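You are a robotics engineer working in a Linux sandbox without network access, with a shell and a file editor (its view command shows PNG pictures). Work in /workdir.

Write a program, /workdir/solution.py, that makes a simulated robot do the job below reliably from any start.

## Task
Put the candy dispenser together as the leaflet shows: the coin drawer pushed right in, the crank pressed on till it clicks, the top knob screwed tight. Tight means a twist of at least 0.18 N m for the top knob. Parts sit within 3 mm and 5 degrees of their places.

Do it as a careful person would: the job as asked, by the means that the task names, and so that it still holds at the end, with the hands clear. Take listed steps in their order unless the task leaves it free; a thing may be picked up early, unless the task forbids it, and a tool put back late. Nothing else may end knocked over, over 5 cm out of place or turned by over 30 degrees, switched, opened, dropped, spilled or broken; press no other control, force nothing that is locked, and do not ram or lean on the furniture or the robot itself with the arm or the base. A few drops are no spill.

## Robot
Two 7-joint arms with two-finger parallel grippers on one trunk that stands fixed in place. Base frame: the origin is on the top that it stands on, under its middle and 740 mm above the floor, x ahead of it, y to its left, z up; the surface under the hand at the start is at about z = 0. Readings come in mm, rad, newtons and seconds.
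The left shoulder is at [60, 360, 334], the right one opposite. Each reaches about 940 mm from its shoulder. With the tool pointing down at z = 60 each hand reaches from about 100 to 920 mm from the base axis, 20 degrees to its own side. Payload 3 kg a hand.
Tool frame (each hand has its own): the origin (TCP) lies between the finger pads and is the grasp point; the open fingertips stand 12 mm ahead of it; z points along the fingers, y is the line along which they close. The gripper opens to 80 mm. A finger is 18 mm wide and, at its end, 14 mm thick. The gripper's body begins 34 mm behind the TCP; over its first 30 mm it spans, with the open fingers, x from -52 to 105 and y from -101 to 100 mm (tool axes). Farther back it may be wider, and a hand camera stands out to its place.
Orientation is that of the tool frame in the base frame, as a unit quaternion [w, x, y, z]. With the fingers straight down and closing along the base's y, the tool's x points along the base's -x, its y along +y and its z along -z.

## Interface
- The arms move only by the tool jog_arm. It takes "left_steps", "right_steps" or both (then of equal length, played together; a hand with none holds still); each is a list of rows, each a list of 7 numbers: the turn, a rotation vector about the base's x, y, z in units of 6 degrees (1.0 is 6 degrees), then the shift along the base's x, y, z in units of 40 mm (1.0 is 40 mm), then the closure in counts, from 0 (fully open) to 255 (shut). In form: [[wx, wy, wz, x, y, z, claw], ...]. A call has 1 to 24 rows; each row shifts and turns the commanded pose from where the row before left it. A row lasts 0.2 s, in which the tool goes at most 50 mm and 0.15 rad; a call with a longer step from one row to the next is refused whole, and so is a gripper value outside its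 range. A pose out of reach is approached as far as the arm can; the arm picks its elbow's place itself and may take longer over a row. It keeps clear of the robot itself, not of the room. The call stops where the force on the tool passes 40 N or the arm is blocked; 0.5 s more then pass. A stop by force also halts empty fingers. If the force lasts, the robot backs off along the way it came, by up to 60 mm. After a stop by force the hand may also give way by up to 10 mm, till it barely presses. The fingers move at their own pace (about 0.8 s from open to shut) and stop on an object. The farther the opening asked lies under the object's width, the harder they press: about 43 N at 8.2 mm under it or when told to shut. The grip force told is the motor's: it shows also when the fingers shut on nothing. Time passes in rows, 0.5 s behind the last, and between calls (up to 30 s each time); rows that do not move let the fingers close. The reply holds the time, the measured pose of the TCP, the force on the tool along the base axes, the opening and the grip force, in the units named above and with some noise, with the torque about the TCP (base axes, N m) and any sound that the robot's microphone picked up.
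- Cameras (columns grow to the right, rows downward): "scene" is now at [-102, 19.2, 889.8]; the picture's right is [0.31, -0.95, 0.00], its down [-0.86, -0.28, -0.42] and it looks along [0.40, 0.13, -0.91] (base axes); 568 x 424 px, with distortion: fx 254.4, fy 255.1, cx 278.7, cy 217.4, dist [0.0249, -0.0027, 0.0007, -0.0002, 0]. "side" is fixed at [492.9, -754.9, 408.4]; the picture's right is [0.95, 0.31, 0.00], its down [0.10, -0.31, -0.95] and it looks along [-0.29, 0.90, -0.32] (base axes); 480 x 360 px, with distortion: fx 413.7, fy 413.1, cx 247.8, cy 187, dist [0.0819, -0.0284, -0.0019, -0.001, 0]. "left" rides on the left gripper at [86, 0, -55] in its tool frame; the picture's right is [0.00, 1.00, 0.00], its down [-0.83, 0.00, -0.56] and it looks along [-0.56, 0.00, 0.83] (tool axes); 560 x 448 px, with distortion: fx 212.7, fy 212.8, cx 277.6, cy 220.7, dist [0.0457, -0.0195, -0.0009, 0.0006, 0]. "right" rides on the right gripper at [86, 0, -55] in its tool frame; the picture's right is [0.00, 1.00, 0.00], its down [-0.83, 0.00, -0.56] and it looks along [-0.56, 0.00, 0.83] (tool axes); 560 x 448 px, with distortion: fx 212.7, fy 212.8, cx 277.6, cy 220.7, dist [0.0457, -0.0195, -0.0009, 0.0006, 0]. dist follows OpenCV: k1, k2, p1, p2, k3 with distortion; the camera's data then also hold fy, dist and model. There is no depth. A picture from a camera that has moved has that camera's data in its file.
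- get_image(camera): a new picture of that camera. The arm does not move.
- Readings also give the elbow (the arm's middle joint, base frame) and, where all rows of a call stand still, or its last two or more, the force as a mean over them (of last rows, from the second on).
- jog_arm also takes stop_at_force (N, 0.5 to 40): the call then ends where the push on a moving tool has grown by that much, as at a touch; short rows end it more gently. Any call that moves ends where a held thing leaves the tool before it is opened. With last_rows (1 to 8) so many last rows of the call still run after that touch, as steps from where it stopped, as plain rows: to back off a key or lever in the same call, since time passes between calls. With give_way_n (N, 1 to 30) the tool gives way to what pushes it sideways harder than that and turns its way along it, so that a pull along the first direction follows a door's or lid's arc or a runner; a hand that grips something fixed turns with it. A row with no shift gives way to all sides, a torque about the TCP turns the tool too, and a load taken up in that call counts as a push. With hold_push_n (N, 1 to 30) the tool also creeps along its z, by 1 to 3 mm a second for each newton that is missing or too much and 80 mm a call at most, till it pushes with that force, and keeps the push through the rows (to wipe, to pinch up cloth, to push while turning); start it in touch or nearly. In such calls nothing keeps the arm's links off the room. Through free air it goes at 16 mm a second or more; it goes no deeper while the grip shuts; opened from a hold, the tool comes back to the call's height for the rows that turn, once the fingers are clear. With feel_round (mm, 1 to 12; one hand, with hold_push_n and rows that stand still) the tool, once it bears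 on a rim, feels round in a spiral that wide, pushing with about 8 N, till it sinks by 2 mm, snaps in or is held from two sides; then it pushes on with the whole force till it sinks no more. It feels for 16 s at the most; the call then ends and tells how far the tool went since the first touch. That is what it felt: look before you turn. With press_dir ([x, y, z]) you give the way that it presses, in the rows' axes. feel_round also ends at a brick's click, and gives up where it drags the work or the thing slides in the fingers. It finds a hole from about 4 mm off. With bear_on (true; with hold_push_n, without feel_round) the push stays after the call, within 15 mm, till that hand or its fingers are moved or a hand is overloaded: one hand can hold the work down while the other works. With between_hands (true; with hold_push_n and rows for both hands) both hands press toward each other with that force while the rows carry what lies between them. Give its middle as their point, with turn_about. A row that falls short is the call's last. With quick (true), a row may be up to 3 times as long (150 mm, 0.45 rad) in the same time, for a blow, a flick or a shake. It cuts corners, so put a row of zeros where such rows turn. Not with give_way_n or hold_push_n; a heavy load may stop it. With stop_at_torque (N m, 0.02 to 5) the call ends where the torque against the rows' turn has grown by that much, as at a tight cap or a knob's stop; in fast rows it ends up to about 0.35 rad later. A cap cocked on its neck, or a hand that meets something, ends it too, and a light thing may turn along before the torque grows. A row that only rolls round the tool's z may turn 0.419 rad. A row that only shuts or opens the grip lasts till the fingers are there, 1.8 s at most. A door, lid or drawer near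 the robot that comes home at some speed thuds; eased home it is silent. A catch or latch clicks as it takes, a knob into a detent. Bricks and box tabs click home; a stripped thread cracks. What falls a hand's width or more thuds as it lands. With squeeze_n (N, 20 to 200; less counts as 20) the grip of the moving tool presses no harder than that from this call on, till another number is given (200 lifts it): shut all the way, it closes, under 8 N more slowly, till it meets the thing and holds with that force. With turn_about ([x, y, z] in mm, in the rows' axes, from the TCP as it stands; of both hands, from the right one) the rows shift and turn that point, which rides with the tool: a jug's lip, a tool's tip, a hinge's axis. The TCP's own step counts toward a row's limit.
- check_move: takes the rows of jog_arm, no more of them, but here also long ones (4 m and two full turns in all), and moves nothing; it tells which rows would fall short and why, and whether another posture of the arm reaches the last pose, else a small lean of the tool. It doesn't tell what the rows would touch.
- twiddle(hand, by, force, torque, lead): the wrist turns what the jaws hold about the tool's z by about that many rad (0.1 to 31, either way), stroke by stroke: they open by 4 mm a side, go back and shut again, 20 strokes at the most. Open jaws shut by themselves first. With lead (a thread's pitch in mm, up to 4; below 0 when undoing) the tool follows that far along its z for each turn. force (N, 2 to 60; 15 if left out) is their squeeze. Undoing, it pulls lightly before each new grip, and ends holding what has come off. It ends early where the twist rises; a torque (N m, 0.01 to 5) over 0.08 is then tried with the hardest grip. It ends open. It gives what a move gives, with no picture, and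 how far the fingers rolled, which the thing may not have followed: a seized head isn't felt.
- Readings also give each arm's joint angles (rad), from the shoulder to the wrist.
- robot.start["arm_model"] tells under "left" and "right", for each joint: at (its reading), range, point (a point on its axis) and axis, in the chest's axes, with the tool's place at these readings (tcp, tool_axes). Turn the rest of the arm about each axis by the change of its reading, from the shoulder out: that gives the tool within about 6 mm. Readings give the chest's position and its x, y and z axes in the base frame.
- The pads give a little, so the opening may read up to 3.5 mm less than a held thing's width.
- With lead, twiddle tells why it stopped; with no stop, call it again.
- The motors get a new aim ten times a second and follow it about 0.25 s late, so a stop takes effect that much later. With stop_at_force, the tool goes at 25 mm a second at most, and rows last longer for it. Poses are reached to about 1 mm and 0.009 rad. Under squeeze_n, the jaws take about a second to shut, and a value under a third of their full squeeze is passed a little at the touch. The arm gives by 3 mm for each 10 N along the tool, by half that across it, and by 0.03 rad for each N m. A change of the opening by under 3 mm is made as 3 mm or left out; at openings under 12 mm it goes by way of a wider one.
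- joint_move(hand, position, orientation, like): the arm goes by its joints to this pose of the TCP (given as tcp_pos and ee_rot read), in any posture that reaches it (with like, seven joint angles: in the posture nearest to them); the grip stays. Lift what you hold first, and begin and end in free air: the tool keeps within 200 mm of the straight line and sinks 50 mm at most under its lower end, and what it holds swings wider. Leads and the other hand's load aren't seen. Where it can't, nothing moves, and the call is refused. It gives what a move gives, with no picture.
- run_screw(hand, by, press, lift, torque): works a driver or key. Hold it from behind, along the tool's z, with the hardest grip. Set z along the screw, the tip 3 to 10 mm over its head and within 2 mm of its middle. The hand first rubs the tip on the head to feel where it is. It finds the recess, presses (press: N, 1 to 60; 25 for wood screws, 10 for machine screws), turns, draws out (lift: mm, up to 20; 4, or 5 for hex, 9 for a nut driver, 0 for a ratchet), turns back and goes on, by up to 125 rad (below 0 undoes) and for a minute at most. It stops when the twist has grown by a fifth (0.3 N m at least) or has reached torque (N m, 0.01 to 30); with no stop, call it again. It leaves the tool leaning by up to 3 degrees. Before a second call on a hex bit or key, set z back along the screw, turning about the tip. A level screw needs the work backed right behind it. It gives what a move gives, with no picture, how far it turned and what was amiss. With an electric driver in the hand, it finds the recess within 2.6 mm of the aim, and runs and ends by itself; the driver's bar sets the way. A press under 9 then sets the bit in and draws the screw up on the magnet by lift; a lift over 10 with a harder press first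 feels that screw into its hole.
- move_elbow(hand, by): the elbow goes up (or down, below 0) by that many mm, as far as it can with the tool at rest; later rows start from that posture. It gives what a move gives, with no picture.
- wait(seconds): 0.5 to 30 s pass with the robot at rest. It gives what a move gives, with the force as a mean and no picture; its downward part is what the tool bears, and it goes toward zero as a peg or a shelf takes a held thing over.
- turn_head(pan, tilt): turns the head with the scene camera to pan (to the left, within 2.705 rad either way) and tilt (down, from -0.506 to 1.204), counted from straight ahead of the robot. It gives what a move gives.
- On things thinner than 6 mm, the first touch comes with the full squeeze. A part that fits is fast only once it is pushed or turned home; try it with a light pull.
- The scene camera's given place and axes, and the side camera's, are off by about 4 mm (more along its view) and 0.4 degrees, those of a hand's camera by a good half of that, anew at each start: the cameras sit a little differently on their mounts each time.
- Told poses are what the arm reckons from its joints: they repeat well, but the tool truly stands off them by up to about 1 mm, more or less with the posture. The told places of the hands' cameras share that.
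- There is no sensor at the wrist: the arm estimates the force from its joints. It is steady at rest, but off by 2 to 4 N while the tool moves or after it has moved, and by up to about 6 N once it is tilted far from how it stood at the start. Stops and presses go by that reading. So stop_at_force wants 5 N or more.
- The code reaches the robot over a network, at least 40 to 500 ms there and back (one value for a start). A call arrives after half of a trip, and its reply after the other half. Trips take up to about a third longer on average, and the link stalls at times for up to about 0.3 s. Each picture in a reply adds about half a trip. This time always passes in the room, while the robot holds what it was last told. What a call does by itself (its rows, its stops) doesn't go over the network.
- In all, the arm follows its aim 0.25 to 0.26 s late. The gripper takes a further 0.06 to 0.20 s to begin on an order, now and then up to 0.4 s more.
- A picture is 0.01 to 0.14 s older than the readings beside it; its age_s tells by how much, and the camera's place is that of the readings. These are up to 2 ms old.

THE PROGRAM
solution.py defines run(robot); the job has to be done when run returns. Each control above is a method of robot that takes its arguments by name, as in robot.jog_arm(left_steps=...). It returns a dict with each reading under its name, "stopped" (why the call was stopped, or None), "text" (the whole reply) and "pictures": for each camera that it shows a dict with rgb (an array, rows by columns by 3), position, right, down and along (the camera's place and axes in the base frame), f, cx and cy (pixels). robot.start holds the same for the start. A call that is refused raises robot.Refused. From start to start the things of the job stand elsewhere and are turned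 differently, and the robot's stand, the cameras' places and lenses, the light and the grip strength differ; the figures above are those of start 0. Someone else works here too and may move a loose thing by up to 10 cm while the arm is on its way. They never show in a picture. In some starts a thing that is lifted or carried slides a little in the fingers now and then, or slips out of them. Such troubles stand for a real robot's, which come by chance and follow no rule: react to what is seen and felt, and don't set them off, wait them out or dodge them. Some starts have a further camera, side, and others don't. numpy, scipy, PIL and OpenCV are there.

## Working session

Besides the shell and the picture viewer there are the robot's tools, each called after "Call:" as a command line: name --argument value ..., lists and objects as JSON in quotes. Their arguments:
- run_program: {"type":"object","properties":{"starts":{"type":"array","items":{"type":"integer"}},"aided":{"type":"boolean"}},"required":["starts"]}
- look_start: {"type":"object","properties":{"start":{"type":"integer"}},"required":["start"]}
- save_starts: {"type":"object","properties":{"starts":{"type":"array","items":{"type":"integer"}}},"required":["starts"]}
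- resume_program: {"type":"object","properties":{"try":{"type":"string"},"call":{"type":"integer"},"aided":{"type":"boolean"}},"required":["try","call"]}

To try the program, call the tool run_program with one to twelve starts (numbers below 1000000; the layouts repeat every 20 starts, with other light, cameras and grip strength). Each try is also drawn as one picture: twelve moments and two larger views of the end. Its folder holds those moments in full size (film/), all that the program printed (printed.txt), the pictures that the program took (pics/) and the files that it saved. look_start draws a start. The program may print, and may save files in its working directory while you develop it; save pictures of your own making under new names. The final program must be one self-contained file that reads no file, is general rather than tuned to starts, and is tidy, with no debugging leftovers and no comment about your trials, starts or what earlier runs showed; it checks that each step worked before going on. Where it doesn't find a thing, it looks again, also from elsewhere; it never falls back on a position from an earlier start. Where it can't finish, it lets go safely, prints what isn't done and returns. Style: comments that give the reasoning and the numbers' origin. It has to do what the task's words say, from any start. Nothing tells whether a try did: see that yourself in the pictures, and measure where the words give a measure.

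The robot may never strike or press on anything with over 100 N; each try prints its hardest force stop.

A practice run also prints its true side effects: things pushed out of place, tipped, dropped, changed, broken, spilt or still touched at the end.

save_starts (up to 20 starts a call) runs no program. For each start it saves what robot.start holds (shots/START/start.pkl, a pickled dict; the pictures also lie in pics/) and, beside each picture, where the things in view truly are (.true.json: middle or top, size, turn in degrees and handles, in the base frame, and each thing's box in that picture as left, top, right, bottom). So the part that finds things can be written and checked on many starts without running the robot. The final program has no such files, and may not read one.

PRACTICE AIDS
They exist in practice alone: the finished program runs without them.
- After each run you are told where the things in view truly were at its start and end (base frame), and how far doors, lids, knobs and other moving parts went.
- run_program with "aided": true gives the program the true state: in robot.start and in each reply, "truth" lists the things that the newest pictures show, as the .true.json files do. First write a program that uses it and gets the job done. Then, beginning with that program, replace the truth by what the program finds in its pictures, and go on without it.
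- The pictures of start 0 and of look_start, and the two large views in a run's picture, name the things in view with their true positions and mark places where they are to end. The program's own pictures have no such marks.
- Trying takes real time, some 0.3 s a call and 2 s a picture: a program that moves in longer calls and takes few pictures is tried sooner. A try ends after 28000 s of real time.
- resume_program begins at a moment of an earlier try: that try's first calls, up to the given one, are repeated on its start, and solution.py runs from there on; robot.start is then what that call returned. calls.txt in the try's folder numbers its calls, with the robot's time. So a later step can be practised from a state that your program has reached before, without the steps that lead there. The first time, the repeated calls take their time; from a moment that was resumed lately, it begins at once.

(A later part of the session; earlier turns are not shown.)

```bash
cd /workdir && cat src/40_motion.py src/50_rig.py
```

```text
# ---------------------------------------------------------------------------
# Planning and making moves
# ---------------------------------------------------------------------------

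SAFE_HEIGHT = 320.0   # nothing on the table, the finished dispenser included, is higher than 290 mm

# mm a row of 0.2 s. A touch at 10 mm/s jolts with up to 40 N, so nothing is met faster.
FAST, BRISK, SLOW, CREEP = 42.0, 24.0, 8.0, 1.5
NO_LOAD = np.zeros((0, 4))


def sample_ways(ways):
    """Poses along ways that have equally many corners: an array of ways by poses."""
    corners = np.array(ways)
    samples = [corners[:, 0]]
    for start, end in zip(corners.swapaxes(0, 1), corners.swapaxes(0, 1)[1:]):
        shift, swing = (end - start)[:, :3, 3], turn_vector(end[:, :3, :3] @ start[:, :3, :3].swapaxes(1, 2))
        count = math.ceil(max(np.linalg.norm(shift, axis=1).max() / 45.0, np.linalg.norm(swing, axis=1).max() / 0.3, 0.1))
        for share in np.arange(1, count + 1) / count:
            samples.append(start.copy())
            samples[-1][:, :3, 3] += share * shift
            samples[-1][:, :3, :3] = turn(share * swing) @ start[:, :3, :3]
    return np.stack(samples, 1)


def place_balls(tools, balls):
    return tools[..., None, :3, 3] + balls[:, :3] @ np.swapaxes(tools[..., :3, :3], -1, -2)


def load_balls(name, frame):
    """The balls that cover a part at that pose."""
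    balls = PARTS[name].balls
    return np.column_stack([carry(frame, balls[:, :3]), balls[:, 3]])


def overhead(tool, load=NO_LOAD):
    """The pose straight above at which the hand and its load clear everything on the table."""
    balls = np.concatenate([hand_balls(80.0), load])
    lowest = (carry(tool, balls[:, :3])[:, 2] - balls[:, 3]).min()
    return shifted(tool, max(SAFE_HEIGHT - lowest, 0.0) * UP)


class Plan:
    """A way for an arm, with the postures along it. `index` tells which of the ways offered it is."""

    def __init__(self, arm, index, way, path, cost):
        self.arm, self.index, self.way, self.path, self.cost = arm, index, way, path, cost
        self.grip = self.twin = self.goal = None   # what the way is for; set by whoever offered it


class Arm:
    def __init__(self, rig, name):
        self.rig, self.name = rig, name
        self.chain = Chain(rig.reply, name)
        self.mount = MOUNT
        self.set_gap(self.gap)
        self.holds, self.held = None, None   # the name of what it holds, and that thing's pose in the tool frame
        self.width, self.came_from = 0.0, None   # the opening with which that was taken, and where it lay
        self.way_back = []                   # poses that lead back to free air, should a step fail
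        self.barred = []                     # postures that the robot would not go to in the present step

    def reading(self, key):
        return np.array(self.rig.reply[f"{self.name}_{key}"], float)

    @property
    def tool(self):
        return pose(self.reading("tcp_pos"), Rotation.from_quat(np.roll(self.reading("ee_rot"), -1)).as_matrix())

    @property
    def joints(self):
        return self.reading("joint angles")

    @property
    def gap(self):
        return float(self.reading("finger_gap"))

    @property
    def force(self):
        return self.reading("wrist_force")

    @property
    def load(self):
        return load_balls(self.holds, self.held) if self.holds in PARTS else NO_LOAD

    @property
    def other(self):
        return next(arm for arm in self.rig.arms if arm is not self)

    def balls(self, joints=None):
        """The centres and radii of the balls that cover the arm, its hand and its load."""
        joints = self.joints if joints is None else joints
        hand = np.concatenate([hand_balls(self.gap), self.load])
        centres = [self.chain.balls(joints)[0], place_balls(self.chain.frames(joints)[0][0], hand)]
        return np.concatenate(centres), np.concatenate([Chain.SIZES, hand[:, 3]])

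    # The margins below allow for the coarse balls and for things being known to about 5 mm.

    def hand_room(self, tools, gap, load, blocks):
        """How much room the hand has at these poses."""
        hand = np.concatenate([hand_balls(gap), load])
        centres = place_balls(tools, hand)
        margin = np.full(len(hand), 7.0)
        margin[:6] = margin[len(hand) - len(load):] = 3.0
        body = slice(6, len(hand) - len(load))
        over_table = (centres[..., body, 2] - hand[body, 3]).min(-1)
        return np.min([room_left(centres, hand[:, 3] + margin, blocks), 10.0 * over_table,
                       room_left(centres, hand[:, 3] + 3.0, self.rig.fixed)], 0)

    def berth(self, tools, gap):
        """How far the hand stays out of what the robot shuns. Within, only the robot can tell what it allows."""
        hand = hand_balls(gap)
        return room_left(place_balls(tools, hand), hand[:, 3] + 6.0, self.rig.shunned)

    def link_room(self, joints, gap, load, blocks, other):
        """How much room the links have in these postures, and the hand against the links of both arms."""
        links, sizes = self.chain.balls(joints), Chain.SIZES
        hand = np.concatenate([hand_balls(gap), load])
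        centres = place_balls(self.chain.frames(joints)[0], hand)
        moving, wrist = slice(Chain.SHOULDER.stop, None), Chain.WRIST
        return np.min([
            room_left(links[:, moving], sizes[moving] + 12.0, blocks),
            room_left(links[:, 6:], sizes[6:] + 5.0, self.rig.fixed),
            (links[..., 2] - sizes).min(1) - 15.0,
            ball_gap(centres, hand[:, 3], links[:, Chain.UPPER], sizes[Chain.UPPER]) - 8.0,
            ball_gap(links[:, wrist], sizes[wrist], links[:, Chain.SHOULDER], sizes[Chain.SHOULDER]) - 5.0,
            ball_gap(np.concatenate([links, centres], 1), np.concatenate([sizes, hand[:, 3]]), *other) - 15.0], 0)

    def plans(self, ways, gap, load, blocks, other, tall=(), here=False):
        """Those of the ways that the arm can follow, the best first; with `here`, from its present posture.

        The whole arm keeps off `blocks` and the balls `other`; only the hand may come close to `tall`.
        """
        poses = sample_ways(ways)
        hand_room = self.hand_room(poses, gap, load, blocks).min(1)
        blocks = blocks + list(tall)
        open_ways = np.flatnonzero(hand_room >= 0)
        if not len(open_ways):
            return []
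        seeds = [self.joints[None] if here else np.vstack([self.joints, self.chain.seeds(poses[k, -1, :3, 3])])
                 for k in open_ways]
        index = np.repeat(open_ways, [len(group) for group in seeds])
        joints = np.concatenate(seeds)
        # The posture is chosen where the way is deepest, and followed back to the beginning.
        order = list(range(poses.shape[1]))
        if not here:
            deepest = int(np.argmin(poses[open_ways[0], :, 2, 3]))
            joints = self.chain.solve(poses[index, deepest], joints, 24, ease=0.15)[0]
            for step in order[deepest::-1]:
                joints = self.chain.solve(poses[index, step], joints, 2)[0]
        path, room = np.zeros((len(index), 0, 7)), hand_room[index]
        slack, freedom = np.full(len(index), 9.0), np.full(len(index), 9.0)
        for step in order:
            joints, error, free = self.chain.solve(poses[index, step], joints, 2)
            slack = np.minimum(slack, np.minimum(joints - self.chain.low, self.chain.high - joints).min(1))
            freedom = np.minimum(freedom, free)
            room = np.minimum(room, self.link_room(joints, gap, load, blocks, other))
            keep = (error < 0.01) & (slack > 0.06) & (freedom > 0.07) & (room >= 0)
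            path = np.concatenate([path, joints[:, None]], 1)
            index, path, joints, slack, freedom, room = (
                item[keep] for item in (index, path, joints, slack, freedom, room))
            if not len(index):
                return []
        cost = (2.0 * np.maximum(1 - room / 30.0, 0) ** 2 + 3.0 * np.maximum(1 - slack / 0.45, 0) ** 2
                + 3.0 * np.maximum(1 - freedom / 0.25, 0) ** 2 + 0.08 * np.linalg.norm(path[:, 0] - self.joints, axis=1)
                + np.maximum(-self.berth(poses[index], gap).min(1), 0.0) / 6.0)
        found = []
        for k in np.argsort(cost):
            known = any(plan.index == index[k] and np.abs(plan.path[0] - path[k, 0]).max() < 0.6 for plan in found)
            if not known and not self.is_barred(path[k]):
                found.append(Plan(self, int(index[k]), ways[index[k]], path[k], float(cost[k])))
        return found

    def is_barred(self, path):
        return any(np.abs(path[-1] - joints).max() < 0.25 for joints in self.barred)

    def row(self, shift=(0.0, 0.0, 0.0), swing=(0.0, 0.0, 0.0)):
        return [*(np.array(swing) / (6 * DEG)).tolist(), *(np.array(shift) / 40.0).tolist(), self.claw]

    def rows(self, start, end, pace):
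        shift, swing = end[:3, 3] - start[:3, 3], turn_vector(end[:3, :3] @ start[:3, :3].T)
        count = max(1, math.ceil(max(np.linalg.norm(shift) / pace,
                                     np.linalg.norm(swing) / min(0.14, max(pace / 250.0, 0.02)))))
        return [self.row(shift / count, swing / count)] * count

    def jog(self, rows, **options):
        """Play the rows; tells why they were stopped, or None."""
        for first in range(0, len(rows), 24):
            self.rig.call("jog_arm", **{f"{self.name}_steps": rows[first:first + 24]}, **options)
            if self.rig.reply["stopped"]:
                break
        return self.rig.reply["stopped"]

    def follow(self, *goals, pace=FAST, rest=0, gently=0.0):
        """Go through the poses on straight lines, slowly for the first `gently` mm.

        `rest` rows at the end let the arm come to rest.
        """
        rows, start = [], self.tool
        if gently:
            start = between(start, goals[0], min(gently / max(apart(start, goals[0])[0], 1.0), 1.0))
            rows = self.rows(self.tool, start, SLOW)
        for goal in goals:
            rows += self.rows(start, goal, pace) + [self.row()]   # a still row keeps the corner from being cut
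            start = goal
        stopped = self.jog(rows[:-1] + [self.row()] * rest)
        distance, angle = apart(self.tool, start)
        if stopped or distance > 12.0 or angle > 0.1:
            raise Trouble(f"the {self.name} hand did not get where it was sent")

    def advance(self, goal, **options):
        """Go on to a pose, and remember the way back."""
        if apart(self.tool, goal)[0] > 5.0:
            self.way_back.insert(0, self.tool)
            self.follow(goal, **options)

    def settle(self, goal, pace=SLOW):
        """Go to a pose as exactly as the joints' friction allows."""
        self.follow(goal, pace=pace, rest=2)
        owed = np.zeros(3)   # the corrections that the hand has not followed
        for _ in range(3):
            if np.all(np.less(apart(self.tool, goal), (0.6, 0.006))):
                break
            self.follow(goal, pace=pace, rest=2)
            owed += (goal - self.tool)[:3, 3]
            if np.linalg.norm(owed) > 1.8:   # it bears on something, and would jump once that is gone
                self.jog([self.row(-owed)])
                break

    def feel(self, shift, force, pace):
        """Creep by `shift` till something is met; tells whether it was."""
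        return bool(self.jog(self.rows(pose(), pose(shift), pace) + [self.row()], stop_at_force=force))

    def creep(self, goal, force=6.0, pace=CREEP):
        """Creep to a pose; gives how far short of it something was met, or 0.

        The force reading wavers by 4 N, so a touch counts only once it comes twice at the same place.
        """
        short = math.inf
        for _ in range(5):
            if not self.feel(goal[:3, 3] - self.tool[:3, 3], force, pace):
                return 0.0
            before, short = short, apart(self.tool, goal)[0]
            if before - short < 1.0:
                break
        return short

    def set_gap(self, gap):
        """The opening to take on during the next move."""
        self.claw = float(np.clip(255.0 * (1 - gap / 80.0), 0.0, 255.0))

    def grip(self, gap):
        self.set_gap(gap)
        self.jog([self.row()])

    def seize(self, name, width):
        """Shut the jaws on a thing of that width; tells whether they did. The pads give by up to 3.5 mm."""
        self.grip(0.0)
        if max(width - 5.0, 1.5) < self.gap < width + 3.0:
            self.holds, self.width = name, self.gap
        return self.holds == name

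    def release(self):
        self.holds = None
        self.grip(self.gap + 18.0)

    def back_off(self):
        """Go back the way that the hand came, and up till it clears everything."""
        way = self.way_back + [overhead((self.way_back or [self.tool])[-1], self.load)]
        if max(apart(self.tool, stop)[0] for stop in way) > 5.0:
            self.follow(*way, gently=24.0)
        self.way_back = []

    def can_follow(self, goals):
        """Whether the robot itself expects to get along these poses."""
        poses = [self.tool, *goals]
        rows = [self.row(end[:3, 3] - start[:3, 3], turn_vector(end[:3, :3] @ start[:3, :3].T))
                for start, end in zip(poses, poses[1:])]
        return "would fall short" not in self.rig.robot.check_move(**{f"{self.name}_steps": rows})["text"]

    def free_room(self, joints):
        """How much room the whole arm has in these postures."""
        tools, blocks = self.chain.frames(joints)[0], self.rig.blocks()
        return np.min([self.hand_room(tools, self.gap, self.load, blocks), self.berth(tools, self.gap) + 22.0,
                       self.link_room(joints, self.gap, self.load, blocks, self.other.balls())], 0)

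    def routes(self, goal):
        """Postures to pass on the way to `goal` such that the arm keeps well clear of everything, the best first."""
        start = self.joints
        random = np.random.default_rng(0).normal(size=(120, 7)) * np.linspace(0.0, 0.7, 120)[:, None]
        vias = np.clip((start + goal) / 2 + random, self.chain.low + 0.2, self.chain.high - 0.2)
        share = np.linspace(0.0, 1.0, 14)[:, None]
        paths = np.concatenate([start + share * (vias[:, None] - start), goal + share[::-1] * (vias[:, None] - goal)], 1)
        room = self.free_room(paths.reshape(-1, 7)).reshape(len(vias), -1)
        tools = self.chain.frames(paths.reshape(-1, 7))[0][:, :3, 3].reshape(len(vias), -1, 3)
        # Near its ends the way needs no more room than they have themselves.
        wanted = np.minimum(np.minimum(room[0, 0] + 150 * np.abs(paths - start).max(2),
                                       room[0, -1] + 150 * np.abs(paths - goal).max(2)) - 3.0, 22.0)
        ends = tools[0, [0, -1]]
        within = (tools > np.minimum(ends.min(0), [150, -650, 330]) - 40) & (tools < np.maximum(ends.max(0), [700, 650, 750]) + 40)
        length = np.linalg.norm(vias - start, axis=1) + np.linalg.norm(vias - goal, axis=1)
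        good = np.flatnonzero((room >= wanted).all(1) & within.all((1, 2)))
        return [vias[k] if k else None for k in good[np.argsort(length[good])]]

    def swing(self, goal):
        """Go straight in the joints. joint_move allows only so much of an arc, so a wide one is halved."""
        tools = self.chain.frames(self.joints + np.linspace(0.0, 1.0, 11)[:, None] * (goal - self.joints))[0]
        places = tools[:, :3, 3]
        chord = places[0] + np.linspace(0.0, 1.0, 11)[:, None] * (places[-1] - places[0])
        if np.linalg.norm(places - chord, axis=1).max() > 150.0 or places[:, 2].min() < chord[:, 2].min() - 35.0:
            self.swing((self.joints + goal) / 2)
            self.swing(goal)
            return
        self.rig.call("joint_move", hand=self.name, position=places[-1].tolist(), like=goal.tolist(),
                      orientation=np.roll(Rotation.from_matrix(tools[-1, :3, :3]).as_quat(), 1).tolist())
        if self.rig.reply["stopped"] or np.abs(self.joints - goal).max() > 0.5:
            raise Trouble(f"the {self.name} arm did not get where it was sent")

    def travel(self, goal):
        """Go to a posture through free air; tells whether that was possible."""
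        for attempt in range(4):
            if np.abs(self.joints - goal).max() < 0.02:
                return True
            routes = self.routes(goal)
            if len(routes) <= attempt:
                return False
            try:
                if routes[attempt] is not None:
                    self.swing(routes[attempt])
                self.swing(goal)
                return True
            except self.rig.robot.Refused:
                log("refused", self.name)  #DBG
                continue   # the robot's own check is stricter in places: take another route
        return False

    def parkings(self):
        """Postures that hold the hand high beside the work, with the shoulder turned every way."""
        side = np.sign(self.chain.points[0, 1])
        goal = tool_pose([290.0, side * 640.0, 470.0], -side * 130 * DEG)
        turns = np.linspace(-2.4, 2.4, 13)
        seeds = np.array([[first, -0.5 * math.cos(first + 0.9), -0.9 - first, 2.3, 0.0, 1.3, 0.0] for first in turns])
        joints, error, _ = self.chain.solve(goal, np.clip(seeds, self.chain.low, self.chain.high), 30)
        slack = np.minimum(joints - self.chain.low, self.chain.high - joints).min(1)
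        return joints[(error < 0.01) & (slack > 0.2)]

    def look(self):
        view = View(self.rig.picture(self.name), self.tool @ self.mount, self.tool, self.gap)
        return view.past(np.column_stack(self.other.balls()))

    def past_load(self, view):
        """The view with what the hand holds counted as being in the way."""
        return view.past(load_balls(self.holds, view.tool @ self.held)) if self.holds in PARTS else view


class Rig:
    """The robot, and what it knows of the table."""

    def __init__(self, robot):
        self.robot, self.reply = robot, robot.start
        self.arms = [Arm(self, hand) for hand in HANDS]
        self.fixed = robot_blocks([arm.chain for arm in self.arms])
        self.shunned = shunned_blocks([arm.chain for arm in self.arms])
        self.table = None   # the corners of its top
        self.places = {}    # the poses of the base, the leaflet and the loose parts
        self.built = []     # the parts that have been put on the base
        self.missing = {}   # things that must be found anew, should a step fail, and where to look first
        self.sounds = ""
        self.setbacks = 0   # in the present step
        self.random = np.random.default_rng(0)

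    def call(self, name, **arguments):
        self.reply = getattr(self.robot, name)(**arguments)
        self.sounds += " ".join(line for line in self.reply["text"].splitlines() if line.startswith("heard"))
        for arm in self.arms:
            told = f"{arm.name} hand): the held thing left" in self.reply["text"]
            if arm.holds and (told or arm.gap < arm.width / 2):
                self.missing[arm.holds], arm.holds = arm.tool[:3, 3], None
                raise Trouble("it slipped out of the fingers")

    def clicked(self):
        return "snap" in self.sounds or "click" in self.sounds

    def picture(self, camera):
        return self.robot.get_image(camera=camera)["pictures"][camera]

    def on_table(self, points, margin):
        return depth_within(self.table, points) > margin

    def base_blocks(self, frame):
        blocks = [block(frame, (48, 48), 9, 100), block(frame, radius=54, top=135), block(frame, radius=7, top=270),
                  block(frame, (12, 30), 2, 95, (74, 0))]   # the drawer's handle and the crank
        if "globe" in self.built:
            blocks += [block(frame, radius=62, top=205), block(frame, radius=47, top=245),
                       block(frame, radius=15, top=285)]
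        return blocks

    def blocks_of(self, name):
        frame = self.places[name]
        if name == "base":
            return self.base_blocks(frame)
        if name == "leaflet":   # 420 x 193 x 265 mm; its face leans back from its front edge
            return [block(frame, (210, 96.5 - 14 * k), 0, 53 * (k + 1), (0, 14 * k)) for k in range(5)]
        balls = load_balls(name, frame)
        middle = (balls[:, :2].min(0) + balls[:, :2].max(0)) / 2
        radius = (np.linalg.norm(balls[:, :2] - middle, axis=1) + balls[:, 3]).max()
        return [block(pose([*middle, 0.0]), radius=radius, top=(balls[:, 2] + balls[:, 3]).max())]

    def blocks(self, near=()):
        """What stands on the table, but for the things in `near`. Till the tall ones are found, they may be anywhere."""
        rows = [row for name in self.places if name not in near for row in self.blocks_of(name)]
        if "base" not in self.places or "leaflet" not in self.places:
            rows.append(block(pose([430.0, 0.0, 0.0]), (290, 750), 0, 270))
        return rows

    def plans(self, ways, arms=None, **options):
        """Plans for either arm, the best first. The other arm is taken to get out of the way, but for its shoulder."""
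        found = []
        for arm in arms or self.arms:
            found += arm.plans(ways, other=(arm.other.chain.points[1:2], np.array([75.0])), **options)
        return sorted(found, key=lambda plan: plan.cost)

    def make_room(self, plan):
        """Get the other arm out of the plan's way; tells whether it is."""
        other = plan.arm.other
        swept = [plan.arm.balls(joints) for joints in plan.path]
        centres, radii = np.array([balls[0] for balls in swept]), swept[0][1]

        def room(joints):
            return ball_gap(centres, radii, *other.balls(joints)).min()

        if room(other.joints) < 60.0 and other.holds is None:
            parkings = other.parkings()
            merit = [min(room(joints), 60.0) - 5 * np.abs(joints - other.joints).max() for joints in parkings]
            for k in np.argsort(merit)[::-1][:3]:
                if room(parkings[k]) > 15.0 and other.travel(parkings[k]):
                    break
        return room(other.joints) > 15.0

    def begin(self, plans):
        """Bring an arm to the beginning of the best of the plans that can be carried out.

        After a setback the choice is shaken up, so that the same thing is not tried over and over.
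        """
        plans = sorted(plans, key=lambda plan: plan.cost + 0.7 * self.setbacks * self.random.random())
        for plan in itertools.islice((plan for plan in plans if not plan.arm.is_barred(plan.path)), 10):
            if self.make_room(plan) and plan.arm.travel(plan.path[0]) and plan.arm.can_follow(plan.way):
                return plan
            plan.arm.barred.append(plan.path[-1])
        raise Trouble("no arm can get there")

    def park(self, arm):
        parkings = arm.parkings()
        return any(arm.travel(parkings[k]) for k in np.argsort(np.abs(parkings - arm.joints).max(1))[:3])
```

```bash
cd /workdir && cat src/60_survey.py src/70_grips.py src/75_plans.py
```

```text
# ---------------------------------------------------------------------------
# Looking over the table
# ---------------------------------------------------------------------------

EYE_HEIGHT = 445.0   # from here a hand's camera covers about 900 x 550 mm, at 2 mm a pixel
FIRST_VIEWS = ((380.0, -470.0), (380.0, 470.0), (380.0, 150.0), (380.0, -150.0))
FURTHER_VIEWS = ((230.0, -190.0), (230.0, 190.0), (560.0, 300.0), (560.0, -300.0), (200.0, 600.0), (200.0, -600.0))


def title_of(name):
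    return PARTS[name].title if name in PARTS else name


def view_from(rig, place, heading=math.pi):
    """A picture straight down from above `place`, clearest towards `heading`; None if no arm gets there."""
    eye = np.array([*place[:2], EYE_HEIGHT])
    offsets = np.array([0, 1, -1, 2, -2, 3, -3, 4, -4, 6]) * 30 * DEG
    tools = [tool_pose([0.0, 0.0, 0.0], heading + offset, 34 * DEG) for offset in offsets]   # the camera's own slant
    plans = rig.plans([[shifted(tool, eye - (tool @ MOUNT)[:3, 3])] for tool in tools],
                      [arm for arm in rig.arms if not arm.holds], gap=80.0, load=NO_LOAD, blocks=rig.blocks())
    for plan in plans:
        plan.cost += 0.6 * abs(offsets[plan.index]) + 0.002 * np.linalg.norm((plan.arm.chain.points[1] - eye)[:2])
    try:
        arm = rig.begin(plans).arm
    except Trouble:
        return None
    if np.linalg.norm((arm.other.tool[:3, 3] - eye)[:2]) < 480.0:
        rig.park(arm.other)
    arm.grip(80.0)
    return arm.look()


def square_up(views, guess):
    """The base's pose from a rough place, but for which of its sides is the front."""
    fits = [fit(views, square_edges, pose(guess[:3, 3], spin(angle * DEG)), [15.0, 15.0, 0.0, 0.0, 0.0, 0.2],
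                reach=(14, 9, 6, 4, 2.5, 1.5, 1.5)) for angle in (0, 22, 45, 67)]
    return max(fits, key=lambda found: found.support)


def redness(views, side):
    """How red that side of the base is where the front has its chrome plate; None if it does not show."""
    points = carry(side, [(57.0, y, z) for y in range(-20, 21, 5) for z in range(42, 86, 5)])
    red = seen = 0.0
    for view in views:
        pixels = view.pixels(points)
        weight = np.maximum(unit(view.eye - points) @ side[:3, 0] - 0.1, 0.0) * view.inside(pixels) * ~view.hidden(points)
        red += (weight * view.sample(pixels[None], colour_kinds(view)["red"])[0]).mean()
        seen += weight.mean()
    return red / seen if seen > 0.05 else None


def find_front(rig, views):
    """Turn the base's frame to its front, the one side that is not red. Sides that do not show are looked at."""
    sides = [rig.places["base"] @ twin for twin in spins(4)]
    looked = []
    while True:
        reds = [redness(views, side) for side in sides]
        unseen = [k for k, red in enumerate(reds) if red is None]
        fronts = [k for k, red in enumerate(reds) if red is not None and red < 0.5] or unseen
        log("front", reds)  #DBG
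        if len(fronts) == 1:
            rig.places["base"] = sides[fronts[0]]
            return
        # The side away from the robot is the easier one to get before.
        left = sorted(set(fronts) - set(looked), key=lambda k: -sides[k][0, 0])
        if not left:
            raise Trouble("the base's front does not show")
        looked.append(left[0])
        view = view_from(rig, carry(sides[left[0]], 190.0 * AHEAD), bearing(-sides[left[0]][:3, 0]))
        views = views + [view] * (view is not None)


def locate(rig, views, names, bounds=WORKSPACE):
    """Note the places of those things that show clearly. Gives the best guesses for the others."""
    maps = Maps(views, bounds)
    maps.hide(rig.fixed)
    if rig.table is None:
        rig.table = maps.table()
    maps.hide([row for name in rig.places if name not in names for row in rig.blocks_of(name)])
    allowed, doubts = rig.on_table(maps.cells, 10.0), {}
    for name in (name for name in PATTERNS if name in names):
        found = maps.find(name, allowed)
        log("find", name, found.support, at=(name, found.frame))  #DBG
        if found.support < CLEAR[name]:
            doubts[name] = found.frame
            continue
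        rig.places[name] = square_up(views, found.frame).frame if name == "base" else found.frame
        maps.hide(rig.blocks_of(name))
    return doubts


def search(rig, names, first):
    """Find these things from above the places `first`; then from above the best guesses, and from all over the table."""
    views, visited, missing = [], [], list(names)
    further = [place for place in FIRST_VIEWS + FURTHER_VIEWS if place not in first]
    next_places = list(first)
    while missing:
        if not next_places:
            raise Trouble(f"the {title_of(missing[0])} is not to be found")
        visited += next_places
        views += [view for view in (view_from(rig, place) for place in next_places) if view]
        doubts = locate(rig, views, missing) if views else dict.fromkeys(missing)
        missing = list(doubts)
        guesses = [tuple(frame[:2, 3]) for frame in doubts.values() if frame is not None and len(visited) < 16]
        guesses = [place for place in guesses if min(math.dist(place, other) for other in visited) > 70.0]
        next_places, further = (guesses[:1], further) if guesses else (further[:2], further[2:])
    if "base" in names:
        find_front(rig, views)


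def find_again(rig, name):
    search(rig, [name], [tuple(rig.missing[name][:2])])
    del rig.missing[name]


def check_place(rig, view, name):
    """See that neither the part has been moved, nor a tall one into the hand's way. Tells whether the part shows."""
    middle = rig.places[name][:3, 3]
    bounds = middle[:2] + np.array([[-190.0], [190.0]])
    near = [other for other in {name, "globe"} & set(rig.places) if apart(rig.places[other], rig.places[name])[0] < 300.0]
    before = dict(rig.places)
    doubts = locate(rig, [view], near, bounds)
    moved = [other for other in near if apart(before[other], rig.places[other])[0] > 14.0]
    rig.places = before | {other: rig.places[other] for other in moved}
    if moved:
        raise Trouble(f"the {title_of(moved[0])} has been moved")
    return name not in doubts


def measure_base(rig, views):
    """The base's pose from close views."""
    spread, reach = [5.0, 5.0, 0.7, 0.0, 0.0, 0.1], (9, 6, 4, 2.5, 1.5, 1.5)
    found = fit(views, base_edges, rig.places["base"], spread, reach)
    if found.support < 0.45:
        found = best_fit(views, base_edges, rig.places["base"], spread, apart_by=7.0, reach=reach)
    log("base", found.support, found.count, at=("base", found.frame))  #DBG
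    if found.support < 0.25 or found.count < 40:
        rig.missing["base"] = rig.places["base"][:3, 3]
        raise Trouble("the base is not where it was")
    rig.places["base"] = shifted(found.frame, -found.frame[2, 3] * UP)   # its height is known better than it is seen
    return rig.places["base"]


def survey(rig):
    """Find out where the hands' cameras truly sit, and where everything is."""
    for arm in rig.arms:
        arm.mount = true_mount(rig.reply["pictures"][arm.name], arm.gap).frame
    for arm in rig.arms:
        arm.follow(shifted(overhead(arm.tool), 70.0 * UP))
    search(rig, list(PATTERNS), FIRST_VIEWS)


# ---------------------------------------------------------------------------
# How each part is held, and the way that it takes to its seat
# ---------------------------------------------------------------------------

HOVER = 65.0   # mm over a grip from which the hand's camera has the whole part in view
ROD_OPENING = 44.0
LEANS = (-33 * DEG, 53 * DEG)   # beyond these, the camera or the hand's back meets the table


class Grip:
    """The tool's pose in the part's frame, the opening to come with, and the width between the pads."""

    def __init__(self, tool, opening, width, cost=0.0):
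        self.tool, self.opening, self.width, self.cost = tool, opening, width, cost


def over(point, floor, heading, lean):
    """A tool pose above `point` whose fingers' lowest corner (9 x 12.3 mm from the TCP) is at height `floor`."""
    return tool_pose([*point, floor + 12.3 * math.cos(lean) + 9.0 * abs(math.sin(lean))], heading, lean)


def crank_grips(frame):
    """Across the ends of its bar, so that the pads line it up. The leans are those that it has on the pin."""
    grips, middle = [], carry(frame, 21.3 * AHEAD)
    for twin in PARTS["crank"].twins:
        for lean in (33, 41, 60):
            tool = frame @ twin @ tool_pose([0.0, 0.0, 0.0], math.pi, lean * DEG)
            if tool[2, 2] < 0.0 and LEANS[0] < math.asin(tool[2, 0]) < LEANS[1]:
                tool = over(middle[:2], max(middle[2] - 11.0, 1.2), bearing(tool[:3, 0]), math.asin(tool[2, 0]))
                grips.append(Grip(inverse(frame) @ tool, 70.0, 46.0))
    return grips


def round_grips(name, leans):
    """Rings are taken by their wall: they are wider than the jaws open, and the gasket would squash."""
    radius, floor, opening, width = {
        "wheel": (0.0, 10.5, 50.0, 22.0), "guard": (0.0, 4.0, 50.0, 22.0), "gasket": (44.5, 1.2, 32.0, 7.0),
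        "globe": (0.0, 99.4, 80.0, 66.0), "ring": (37.6, 4.0, 30.0, 6.0), "dome": (0.0, 16.5, 56.0, 27.0),
        "knob": (0.0, 8.0, 56.0, 27.0)}[name]
    headings = (-90, 90) if radius else range(0, 120, 15) if name in ("wheel", "guard") else (0,)
    return [Grip(over((radius, 0.0), floor, heading * DEG, lean * DEG), opening, width)
            for heading in headings for lean in leans]


def seating_grips(name, frame):
    """The grips with which the part, lying at `frame`, can be brought to its seat.

    The rod is longer than the fingers. With a lean of over 45 degrees it passes between the
    hand's body and its camera, so whatever has to go far down the rod is held that way.
    """
    if name == "drawer":
        return [Grip(over((19.0, 0.0), 1.8, math.pi, 45 * DEG), 44.0, 15.0)]
    if name == "crank":
        return crank_grips(frame)
    return round_grips(name, (47,) if name in ("wheel", "guard", "gasket") else (0,))


def fetching_grips(name, frame):
    """The grips that are good enough to move the part to another place on the table."""
    leans = (-27, -14, 0, 15, 30, 42, 51)
    if name == "drawer":     # by its handle, across its tray, or by its back wall
        holds = [((17.0, 0.0), 1.8, 0, 44.0, 15.0), ((-20.0, 0.0), 3.0, 0, 80.0, 58.0), ((-53.0, 0.0), 6.0, 90, 24.0, 3.0)]
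    elif name == "crank":    # by the ends of its bar, or across one of them
        middle, _, height = carry(resting(frame), 21.3 * AHEAD)
        holds = [((middle, 0.0), max(height - 9.0, 1.2), 0, 70.0, 46.0)]
        holds += [((middle, side * 19.0), max(height - 9.0, 1.2), 90, 40.0, 13.0) for side in (-1, 1)]
    else:
        return round_grips(name, leans)
    to_part = inverse(resting(frame))
    return [Grip(to_part @ over(point, floor, (heading + side) * DEG, lean * DEG), opening, width, cost=0.4 * k)
            for k, (point, floor, heading, opening, width) in enumerate(holds) for side in (0, 180) for lean in leans
            # Fingers on the drawer's handle must not lean over its front plate.
            if not (name == "drawer" and k == 0 and lean * math.cos(side * DEG) > 16)]


def resting(frame):
    """The same height and tilt, but at the origin, with the y axis (which is level) along y."""
    return pose(frame[2, 3] * UP, spin(math.pi / 2 - bearing(frame[:3, 1])) @ frame[:3, :3])


# How high over its seat a part is let go: where the rod would reach the hand, or a finger the base.
LET_GO = {"wheel": 72.0, "guard": 56.0, "gasket": 2.5, "globe": 0.0, "ring": 3.0, "dome": 0.0, "knob": 0.0}


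def route(name):
    """The part's poses in the base's frame, from where it waits while the base is measured to where it is let go."""
    seat = PARTS[name].seat
    if name == "drawer":   # the hand's back would meet the base on the last 22 mm
        return [shifted(seat, [66.0, 0.0, 35.0]), shifted(seat, [66.0, 0.0, -seat[2, 3]]),
                shifted(seat, 60.0 * AHEAD), shifted(seat, 22.0 * AHEAD)]
    if name == "crank":
        return [shifted(seat, 50.0 * AHEAD), shifted(seat, 16.0 * AHEAD), seat]
    return [shifted(seat, (ROD_TOP + 20.0 - seat[2, 3]) * UP), shifted(seat, LET_GO[name] * UP)]


def pick_ways(tool):
    """Straight down to a grip or, for a leaning hand, also along its fingers, under what overhangs."""
    hover, back = shifted(tool, HOVER * UP), tool @ pose(-170.0 * UP)
    ways = [[overhead(hover), overhead(hover), hover, tool]]
    if tool[2, 2] > -0.95:
        ways.append([overhead(back), back, tool @ pose(-HOVER * UP), tool])
    return ways


def lookouts(tool, base):
    """Two poses beside `tool` from which the camera sees the rod past the load, from ways 90 degrees apart."""
    camera = tool @ MOUNT
    ahead = level(bearing(camera[:3, 2]))
    shift = (base[:3, 3] - camera[:3, 3]) * [1.0, 1.0, 0.0] - 50.0 * ahead
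    return [shifted(tool, shift + side * 52.0 * np.cross(UP, ahead)) for side in (-1, 1)]


def rod_tools(base, leans):
    """Tool poses on the rod. At this height its end stays 12 mm short of the hand's body."""
    return [tool_pose(carry(base, 246.0 * UP), heading * DEG, lean * DEG)
            for heading in range(0, 360, 30) for lean in leans]


def pushing_tool(base, out):
    """The pose at which the shut fingertips touch the drawer's handle while it is `out` mm short of home."""
    return base @ shifted(PARTS["drawer"].seat, (22.6 + out) * AHEAD) @ seating_grips("drawer", None)[0].tool


def seat_way(name, base, twin, held):
    """The tool's way when it holds the part at `held` and sets it turned by `twin`."""
    tools = [base @ stop @ twin @ inverse(held) for stop in route(name)]
    if name not in ("drawer", "crank"):
        tools = lookouts(tools[0], base) + tools
    return [overhead(tools[0], load_balls(name, held)), *tools]


# ---------------------------------------------------------------------------
# Choosing the arm, the grip and, where need be, a better place for a part
# ---------------------------------------------------------------------------

def grouped(grips):
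    """The grips that come with the same opening, so that they can be planned together."""
    return [[grip for grip in grips if grip.opening == opening] for opening in {grip.opening for grip in grips}]


def pick_plans(rig, name, frame, grips, arms=None):
    """Plans that come down on the part at `frame`, the best first. Each tells its grip."""
    twins = [pose()] if name == "crank" else PARTS[name].twins
    found = []
    for group in grouped(grips):
        offers = [(way, grip) for grip in group for twin in twins for way in pick_ways(frame @ twin @ grip.tool)]
        for plan in rig.plans([way for way, _ in offers], arms, gap=group[0].opening, load=NO_LOAD,
                              blocks=rig.blocks((name,))):
            plan.grip = offers[plan.index][1]
            plan.cost += plan.grip.cost
            found.append(plan)
    return sorted(found, key=lambda plan: plan.cost)


def holding_plans(rig, work, base):
    """Plans for the other arm to take the rod while the arm of `work` is on the last stretch of its way."""
    swept = [work.arm.balls(joints) for joints in work.path[-3:]]
    worker = tuple(np.concatenate(column) for column in zip(*swept))
    ways = [[overhead(tool @ pose(-60.0 * UP)), tool @ pose(-60.0 * UP), tool] for tool in rod_tools(base, (-25, 0, 30))]
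    return work.arm.other.plans(ways, ROD_OPENING, NO_LOAD, rig.blocks(("base", "crank")), worker, rig.base_blocks(base))


def seat_plans(rig, name, base, held, width, arms=None):
    """Plans that bring the part, held at `held`, to its seat. Each tells how the part is turned there."""
    twins = PARTS[name].twins
    found = rig.plans([seat_way(name, base, twin, held) for twin in twins], arms, gap=width + 16.0,
                      load=load_balls(name, held), blocks=rig.blocks((name, "base")), tall=rig.base_blocks(base))
    for plan in found:
        plan.twin = twins[plan.index]
    if name == "crank":
        found = [plan for arm in rig.arms for plan in [plan for plan in found if plan.arm is arm][:3]]
        for plan in found:
            plan.cost += min((hold.cost for hold in holding_plans(rig, plan, base)), default=math.inf)
        found = sorted((plan for plan in found if plan.cost < math.inf), key=lambda plan: plan.cost)
    return found


def seating_costs(rig, name, frame, base):
    """What it costs to seat the part, for each pair of an arm and a grip that can do it."""
    costs = {}
    for grip in seating_grips(name, frame):
        for plan in seat_plans(rig, name, base, inverse(grip.tool), grip.width)[::-1]:
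            costs[plan.arm, grip] = plan.cost
    return costs


def direct_plans(rig, name, frame, costs):
    """Plans that pick the part up at `frame` such that it can be seated without a change of grip."""
    found = []
    for arm in rig.arms:
        for plan in pick_plans(rig, name, frame, [grip for user, grip in costs if user is arm], [arm]):
            plan.cost += costs[arm, plan.grip]
            found.append(plan)
    return sorted(found, key=lambda plan: plan.cost)


def free_spots(rig, name, near, reserved):
    """Places on the table with room round them and within easy reach, the best first."""
    spots = np.array([(x, y, 0.0) for x in range(170, 620, 30) for y in range(-540, 541, 30)])
    spots = spots[rig.on_table(spots, 90.0)]
    blocks = rig.blocks((name,)) + rig.fixed + list(reserved)
    size = np.max(np.linalg.norm(PARTS[name].balls[:, :2], axis=1) + PARTS[name].balls[:, 3])
    for_part = room_left(spots[:, None] + 5 * UP, np.array([size]), blocks)
    for_hand = room_left(spots[:, None] + 90 * UP, np.zeros(1), blocks, enough=190.0)
    reach = np.min([np.linalg.norm((spots - arm.chain.points[1])[:, :2], axis=1) for arm in rig.arms], 0)
    merit = (np.minimum(for_part, 50.0) + 0.6 * np.minimum(for_hand, 190.0) - 0.5 * np.maximum(400.0 - reach, 0.0)
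             - 0.04 * np.linalg.norm(spots[:, :2] - near[:2], axis=1))
    chosen = []
    for k in np.argsort(-merit):
        if for_part[k] > 18.0 and all(np.linalg.norm(spots[k] - spot) > 65.0 for spot in chosen):
            chosen.append(spots[k])
    return chosen[:14]


def turns_on_table(name, frame, spot):
    """The poses in which the part can be laid down at that spot, as it lies now but turned."""
    count = 12 if name in ("drawer", "crank") else 1
    return [shifted(twin @ resting(frame), spot) for twin in spins(count)]


def fetch_plans(rig, name, frame, costs, reserved=()):
    """Plans that pick the part up to lay it where a direct plan works. Each tells that pose."""
    picks = {}
    for plan in pick_plans(rig, name, frame, fetching_grips(name, frame)):
        picks.setdefault((plan.arm, plan.grip), plan)
    picks = [plan for arm in rig.arms for plan in [plan for plan in picks.values() if plan.arm is arm][:4]]
    found = []
    for tried, spot in enumerate(free_spots(rig, name, frame[:3, 3], reserved) if picks else []):
        for goal in turns_on_table(name, frame, spot):
            onward = direct_plans(rig, name, goal, costs)
            for pick in picks if onward else []:
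                for plan in pick_plans(rig, name, goal, [pick.grip], [pick.arm])[:1]:
                    option = Plan(pick.arm, pick.index, pick.way, pick.path, pick.cost + plan.cost + onward[0].cost)
                    option.grip, option.goal = pick.grip, goal
                    found.append(option)
        if found and min(plan.cost for plan in found) < min(pick.cost for pick in picks) + 1.0 + 0.7 * tried:
            break
    return sorted(found, key=lambda plan: plan.cost)
```

```bash
cd /workdir && cat src/77_station.py src/80_steps.py
```

```text
# ---------------------------------------------------------------------------
# Where the base is worked on
# ---------------------------------------------------------------------------

BASE_RADIUS = 80.0   # to its corners
BASE_LIFT = 8.0      # it is carried so low that a slip does no harm


class Station:
    """A pose for the base, and the parts that must be moved out of the way first."""

    def __init__(self, frame, hindering, cost):
        self.frame, self.hindering, self.cost = frame, hindering, cost

    def reserved(self, rig):
        """The room that the base needs on its way there, and the hand and wrist before its front."""
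        way = [between(rig.places["base"], self.frame, share) for share in np.linspace(0.0, 1.0, 8)]
        return ([block(frame, radius=BASE_RADIUS + 10.0, top=30.0) for frame in way] + rig.base_blocks(self.frame)
                + [block(self.frame, (150, 150), 0, 30.0, (210, 0))])


def picking_cost(rig, name):
    """What it costs to get hold of the part at all. Mostly an upright hand will do."""
    frame, least = rig.places[name], math.inf
    grips = sorted(fetching_grips(name, frame), key=lambda grip: (frame @ grip.tool)[2, 2])
    for some in (grips[:len(grips) // 7], grips[len(grips) // 7:]):
        if least > 1.5:
            least = min([least] + [plan.cost for plan in pick_plans(rig, name, frame, some)])
    return least


def working_cost(rig, base, hindering=()):
    """How awkward the work is with the base at that pose; infinite if some of it cannot be done."""
    present, cost = rig.places, 0.0
    rig.places = {name: frame for name, frame in present.items() if name not in hindering} | {"base": base}
    try:
        # The gasket goes deepest down the rod and the globe is the bulkiest: where they can be seated, all can.
        for name in ("drawer", "crank", "gasket", "globe"):
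            if name in present and cost < math.inf:
                cost += min(seating_costs(rig, name, present[name], base).values(), default=math.inf)
        for name, frame in rig.places.items():
            if name in PARTS and apart(frame, base)[0] < 230.0 and cost < math.inf:
                cost += 0.3 * picking_cost(rig, name)
    finally:
        rig.places = present
    return cost


def stations(rig):
    """Stations at which a hand can get before the base's front, the most promising first."""
    present = rig.places["base"][:3, 3]
    spots = np.array([present] + [(x, y, 0.0) for x in range(210, 600, 25) for y in range(-500, 501, 25)])
    spots = spots[rig.on_table(spots, 130.0) & (np.linalg.norm(spots - present, axis=1) < 420.0)]
    ways = present + np.linspace(0.0, 1.0, 16)[:, None] * (spots[:, None] - present)
    frames = np.array([[shifted(twin, spot) for twin in spins(24)] for spot in spots])
    held = inverse(seating_grips("drawer", None)[0].tool)
    tools, load = frames @ route("drawer")[1] @ inverse(held), load_balls("drawer", held)

    def in_the_way(blocks, of_hand=True):
        room = room_left(ways[:, :, None], np.array([BASE_RADIUS]), blocks)
        # The base may stand close to a thing where it is, so long as it moves away from it.
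        blocked = (room < np.minimum(room[:, :1] - 1.0, 10.0)).any(1) | (room[:, -1] < 15.0)
        return blocked[:, None] | (of_hand & (rig.arms[0].hand_room(tools, 32.0, load, blocks) < 8.0))

    fixed = rig.blocks(("base", *PARTS))
    costs = np.where(in_the_way(fixed + rig.fixed) | ~rig.on_table(tools[..., :3, 3], 20.0), math.inf,
                     np.linalg.norm(spots - present, axis=1)[:, None] / 200.0)
    hinders = {name: in_the_way(rig.blocks_of(name), name != "drawer") for name in rig.places if name in PARTS}
    for name, hindered in hinders.items():
        costs[hindered] += 2.0 + 0.3 * picking_cost(rig, name)
    order = [k for k in zip(*np.unravel_index(np.argsort(costs, None), costs.shape)) if costs[k] < math.inf]
    found = {}
    for first in range(0, len(order), 300):
        batch = order[first:first + 300]
        if len(found) > 60 and costs[batch[0]] > sorted(found.values())[30]:
            break
        for plan in rig.plans([[tools[k]] for k in batch], gap=32.0, load=load, blocks=fixed):
            found.setdefault(batch[plan.index], costs[batch[plan.index]] + 3.0 * plan.cost)
    return [Station(frames[k], [name for name in hinders if hinders[name][k]], costs[k])
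            for k in sorted(found, key=found.get)]


def carrying_plans(rig, goal):
    """Plans that take the base by its rod and set it down at `goal`."""
    present, ways = rig.places["base"], []
    for tool in rod_tools(present, (0,)):
        end = goal @ inverse(present) @ tool
        ways.append([overhead(tool), tool, shifted(tool, BASE_LIFT * UP), shifted(end, BASE_LIFT * UP), end, overhead(end)])
    return rig.plans(ways, gap=ROD_OPENING, load=NO_LOAD, blocks=rig.blocks(("base",)))


def best_station(rig, content):
    """The best station; None if the work costs less than `content` where the base is, or nothing is better."""
    least, best, tried = working_cost(rig, rig.places["base"]), None, []
    log("here", least)  #DBG
    for station in stations(rig) if least > content else []:
        if any(np.all(np.less(apart(station.frame, other), (40.0, 0.3))) for other in tried):
            continue
        tried.append(station.frame)
        plans = carrying_plans(rig, station.frame)
        cost = station.cost + plans[0].cost + working_cost(rig, station.frame, station.hindering) if plans else math.inf
        log("station", station.frame[:2, 3], round(bearing(station.frame[:3, 0]) / DEG), station.hindering, round(station.cost, 1), round(cost, 1))  #DBG
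        if cost + 1.0 < least:
            least, best = cost + 1.0, station
        if least < 5.0 + 0.6 * len(tried):
            break
    if least == math.inf:
        raise Trouble("there is no place for the base at which the hands can work")
    return best


# ---------------------------------------------------------------------------
# Taking a part, laying it down, and moving the base
# ---------------------------------------------------------------------------

def measure_lying(name, views, guess):
    """The pose of a part on the table: only its place and its turn about the upright are open."""
    rest, edges = resting(guess), PARTS[name].edges
    to_part = inverse(rest)
    turns = 0.2 if len(PARTS[name].twins) < 24 else 0.0
    found = best_fit(views, lambda eye, up: edges(carry(to_part, eye), rest[2, :3]).placed(rest), guess @ to_part,
                     [6.0, 6.0, 0.02, 0.0, 0.0, turns], reach=(9, 6, 4, 2.5, 1.5, 1.5))
    return Fit(found.frame @ rest, found.support, found.count)


def measure_held(arm, view):
    """Where the part sits in the hand. Between flat pads it can slide along them and turn about their line."""
    edges, held, to_part = PARTS[arm.holds].edges, arm.held, inverse(arm.held)

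    def shape(eye, up):
        return edges(carry(to_part, eye), to_part[:3, :3] @ up).placed(held)

    spread = [1.5, 0.3, 1.5, 0.01, 0.03, 0.01]
    found = fit([view], shape, view.tool, spread, reach=(4, 2.5, 1.5, 1.5))
    starts = [(x, 0.0, z, 0.0, swing, 0.0) for x, z, swing in (
        (4, 0, 0), (-4, 0, 0), (0, 4, 0), (0, -3, 0), (0, 8, 0), (0, 0, 0.15), (0, 0, -0.15), (0, 0, 0.35), (0, 0, -0.35))]
    slid = max((fit([view], shape, nudged(view.tool, np.array(start)), 3 * np.array(spread)) for start in starts),
               key=lambda other: other.support)
    log("in hand", arm.holds, arm.gap, *[(round(f.support, 2), f.count, (inverse(view.tool) @ f.frame)[:3, 3], turn_vector((inverse(view.tool) @ f.frame)[:3, :3]) / DEG) for f in (found, slid)], at=(arm.holds, view.tool @ held))  #DBG
    if slid.support > found.support + 0.15:
        found = slid
    frame = found.frame @ held
    if arm.holds in ("wheel", "guard"):   # a round hub can also roll between them
        frame = fit([view], edges, frame, [0.3, 0.3, 0.3, 0.0, 0.0, 0.2], reach=(9, 6, 4, 2.5, 1.5, 1.5)).frame
    return inverse(view.tool) @ frame


def check_grip(arm, view):
    """Follow a small slide of the part in the fingers; after a large one, its way must be planned anew."""
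    held, arm.held = arm.held, measure_held(arm, view)
    if any(np.greater(apart(held, arm.held), (6.0, 0.1))):
        raise Trouble("it slid in the fingers")


def come_down(arm, tool, back=UP):
    """Go on to a pose against the way `back`, the last stretch by feel; gives how far short of it something was met."""
    arm.advance(shifted(tool, 26.0 * unit(back)), pace=1.5 * SLOW, rest=1)
    arm.way_back.insert(0, arm.tool)
    short = arm.creep(tool, force=8.0, pace=2.5)
    if not short and not arm.holds and apart(arm.tool, tool)[0] > 0.7:
        arm.settle(tool)
    return short


def shut_on(rig, arm, name, grip, tool):
    """Shut the jaws on a part for which `tool` is the exact pose.

    They line it up between them, so the hand's small error counts only along the pads.
    """
    error = inverse(arm.tool) @ tool
    arm.held = pose(error[:3, 3] * [1.0, 0.0, 1.0], turn(turn_vector(error[:3, :3]) * ASIDE)) @ inverse(grip.tool)
    if not arm.seize(name, grip.width):
        raise Trouble("the jaws did not shut on it")
    del rig.places[name], rig.missing[name]


def take(rig, name, plans):
    """Pick the part up by the best of the plans, after a close look. Gives that plan."""
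    plan = rig.begin(plans)
    arm, (top, above, hover, tool) = plan.arm, plan.way
    log("take", name, arm.name, "lean", round(math.asin(tool[2, 0]) / DEG), "cost", plan.cost)  #DBG
    arm.set_gap(plan.grip.opening)
    arm.follow(top, rest=2)
    check_place(rig, arm.look(), name)
    rig.missing[name] = rig.places[name][:3, 3]
    arm.advance(above)
    arm.advance(hover, rest=2)
    view = arm.look()
    found = measure_lying(name, [view], rig.places[name])
    log("lying", name, found.support, found.count, at=(name, found.frame))  #DBG
    if found.support < 0.35 and not check_place(rig, view, name):   # dark edges in shadow show badly
        raise Trouble("it is not where it was")
    back, tool = (hover - tool)[:3, 3], found.frame @ inverse(rig.places[name]) @ tool
    rig.places[name] = arm.came_from = found.frame
    if come_down(arm, tool, back) > 1.0:
        raise Trouble("a finger met something on the way down")
    shut_on(rig, arm, name, plan.grip, tool)
    arm.back_off()
    return plan


def lay_down(rig, arm, goals):
    """Lay what the hand holds on the table, at the first of these poses that it can get to."""
    name = arm.holds
    twins = [pose()] if name == "crank" else PARTS[name].twins
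    offers = (rig.plans([way for twin in twins for way in pick_ways(goal @ twin @ inverse(arm.held))], [arm],
                        gap=arm.gap + 20.0, load=NO_LOAD, blocks=rig.blocks()) for goal in goals)
    _, above, hover, tool = rig.begin(next(filter(None, offers), [])).way
    arm.advance(above)
    arm.advance(hover)
    if come_down(arm, shifted(tool, 0.5 * UP), (hover - tool)[:3, 3]) > 14.0:
        raise Trouble("something lies where it was to be laid down")
    rig.places[name] = tool @ arm.held
    arm.release()
    arm.back_off()


def put_back(rig, arm):
    """Lay what the hand holds where it came from, or else on any free spot."""
    name, frame = arm.holds, arm.came_from
    spots = free_spots(rig, name, frame[:3, 3], Station(rig.places["base"], [], 0.0).reserved(rig))
    goals = [goal for spot in spots for goal in turns_on_table(name, frame, spot)]
    lay_down(rig, arm, [frame] * (rig.setbacks < 3) + goals)


def move_part(rig, name, costs, reserved=()):
    """Lay the part where it can be picked up with a grip that seats it."""
    plan = take(rig, name, fetch_plans(rig, name, rig.places[name], costs, reserved))
    lay_down(rig, plan.arm, [plan.goal])


def pick_up(rig, name):
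    """Take the part with a grip that can seat it. Gives the arm."""
    for _ in range(3):
        costs = seating_costs(rig, name, rig.places[name], rig.places["base"])
        plans = direct_plans(rig, name, rig.places[name], costs)
        if plans:
            return take(rig, name, plans).arm
        if costs:
            move_part(rig, name, costs)
        else:
            place_base(rig)
    raise Trouble("no grip on it would bring it to its seat")


def carry_base(rig, goal):
    """Take the base by its rod and set it down at `goal`."""
    plan = rig.begin(carrying_plans(rig, goal))
    arm, (top, tool, lifted, arrived, end, above_end), planned = plan.arm, plan.way, rig.places["base"]
    arm.set_gap(ROD_OPENING)
    arm.follow(top, rest=2)
    shift = (measure_base(rig, [arm.look()]) - planned)[:3, 3]
    rig.missing["base"] = planned[:3, 3]
    come_down(arm, shifted(tool, shift))
    if not arm.seize("base", 6.0):
        raise Trouble("the jaws did not shut on the base's rod")
    arm.way_back, rig.missing["base"] = [], goal[:3, 3]
    arm.settle(shifted(lifted, shift), pace=SLOW / 2)   # the arm gives under its weight
    arm.follow(arrived, pace=1.5 * SLOW, rest=1)
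    arm.follow(end, pace=CREEP)
    rig.places["base"] = goal
    arm.release()
    arm.back_off()
    find_again(rig, "base")   # it may have turned in the grip


def place_base(rig):
    """See that the base stands where the hands can get at its front and over its rod."""
    for content in (5.0, 9.0, 14.0):
        station = best_station(rig, content)
        if station is None:
            return
        for name in station.hindering:
            move_part(rig, name, seating_costs(rig, name, rig.places[name], station.frame), station.reserved(rig))
        if any(np.greater(apart(station.frame, rig.places["base"]), (10.0, 0.1))):
            carry_base(rig, station.frame)
```

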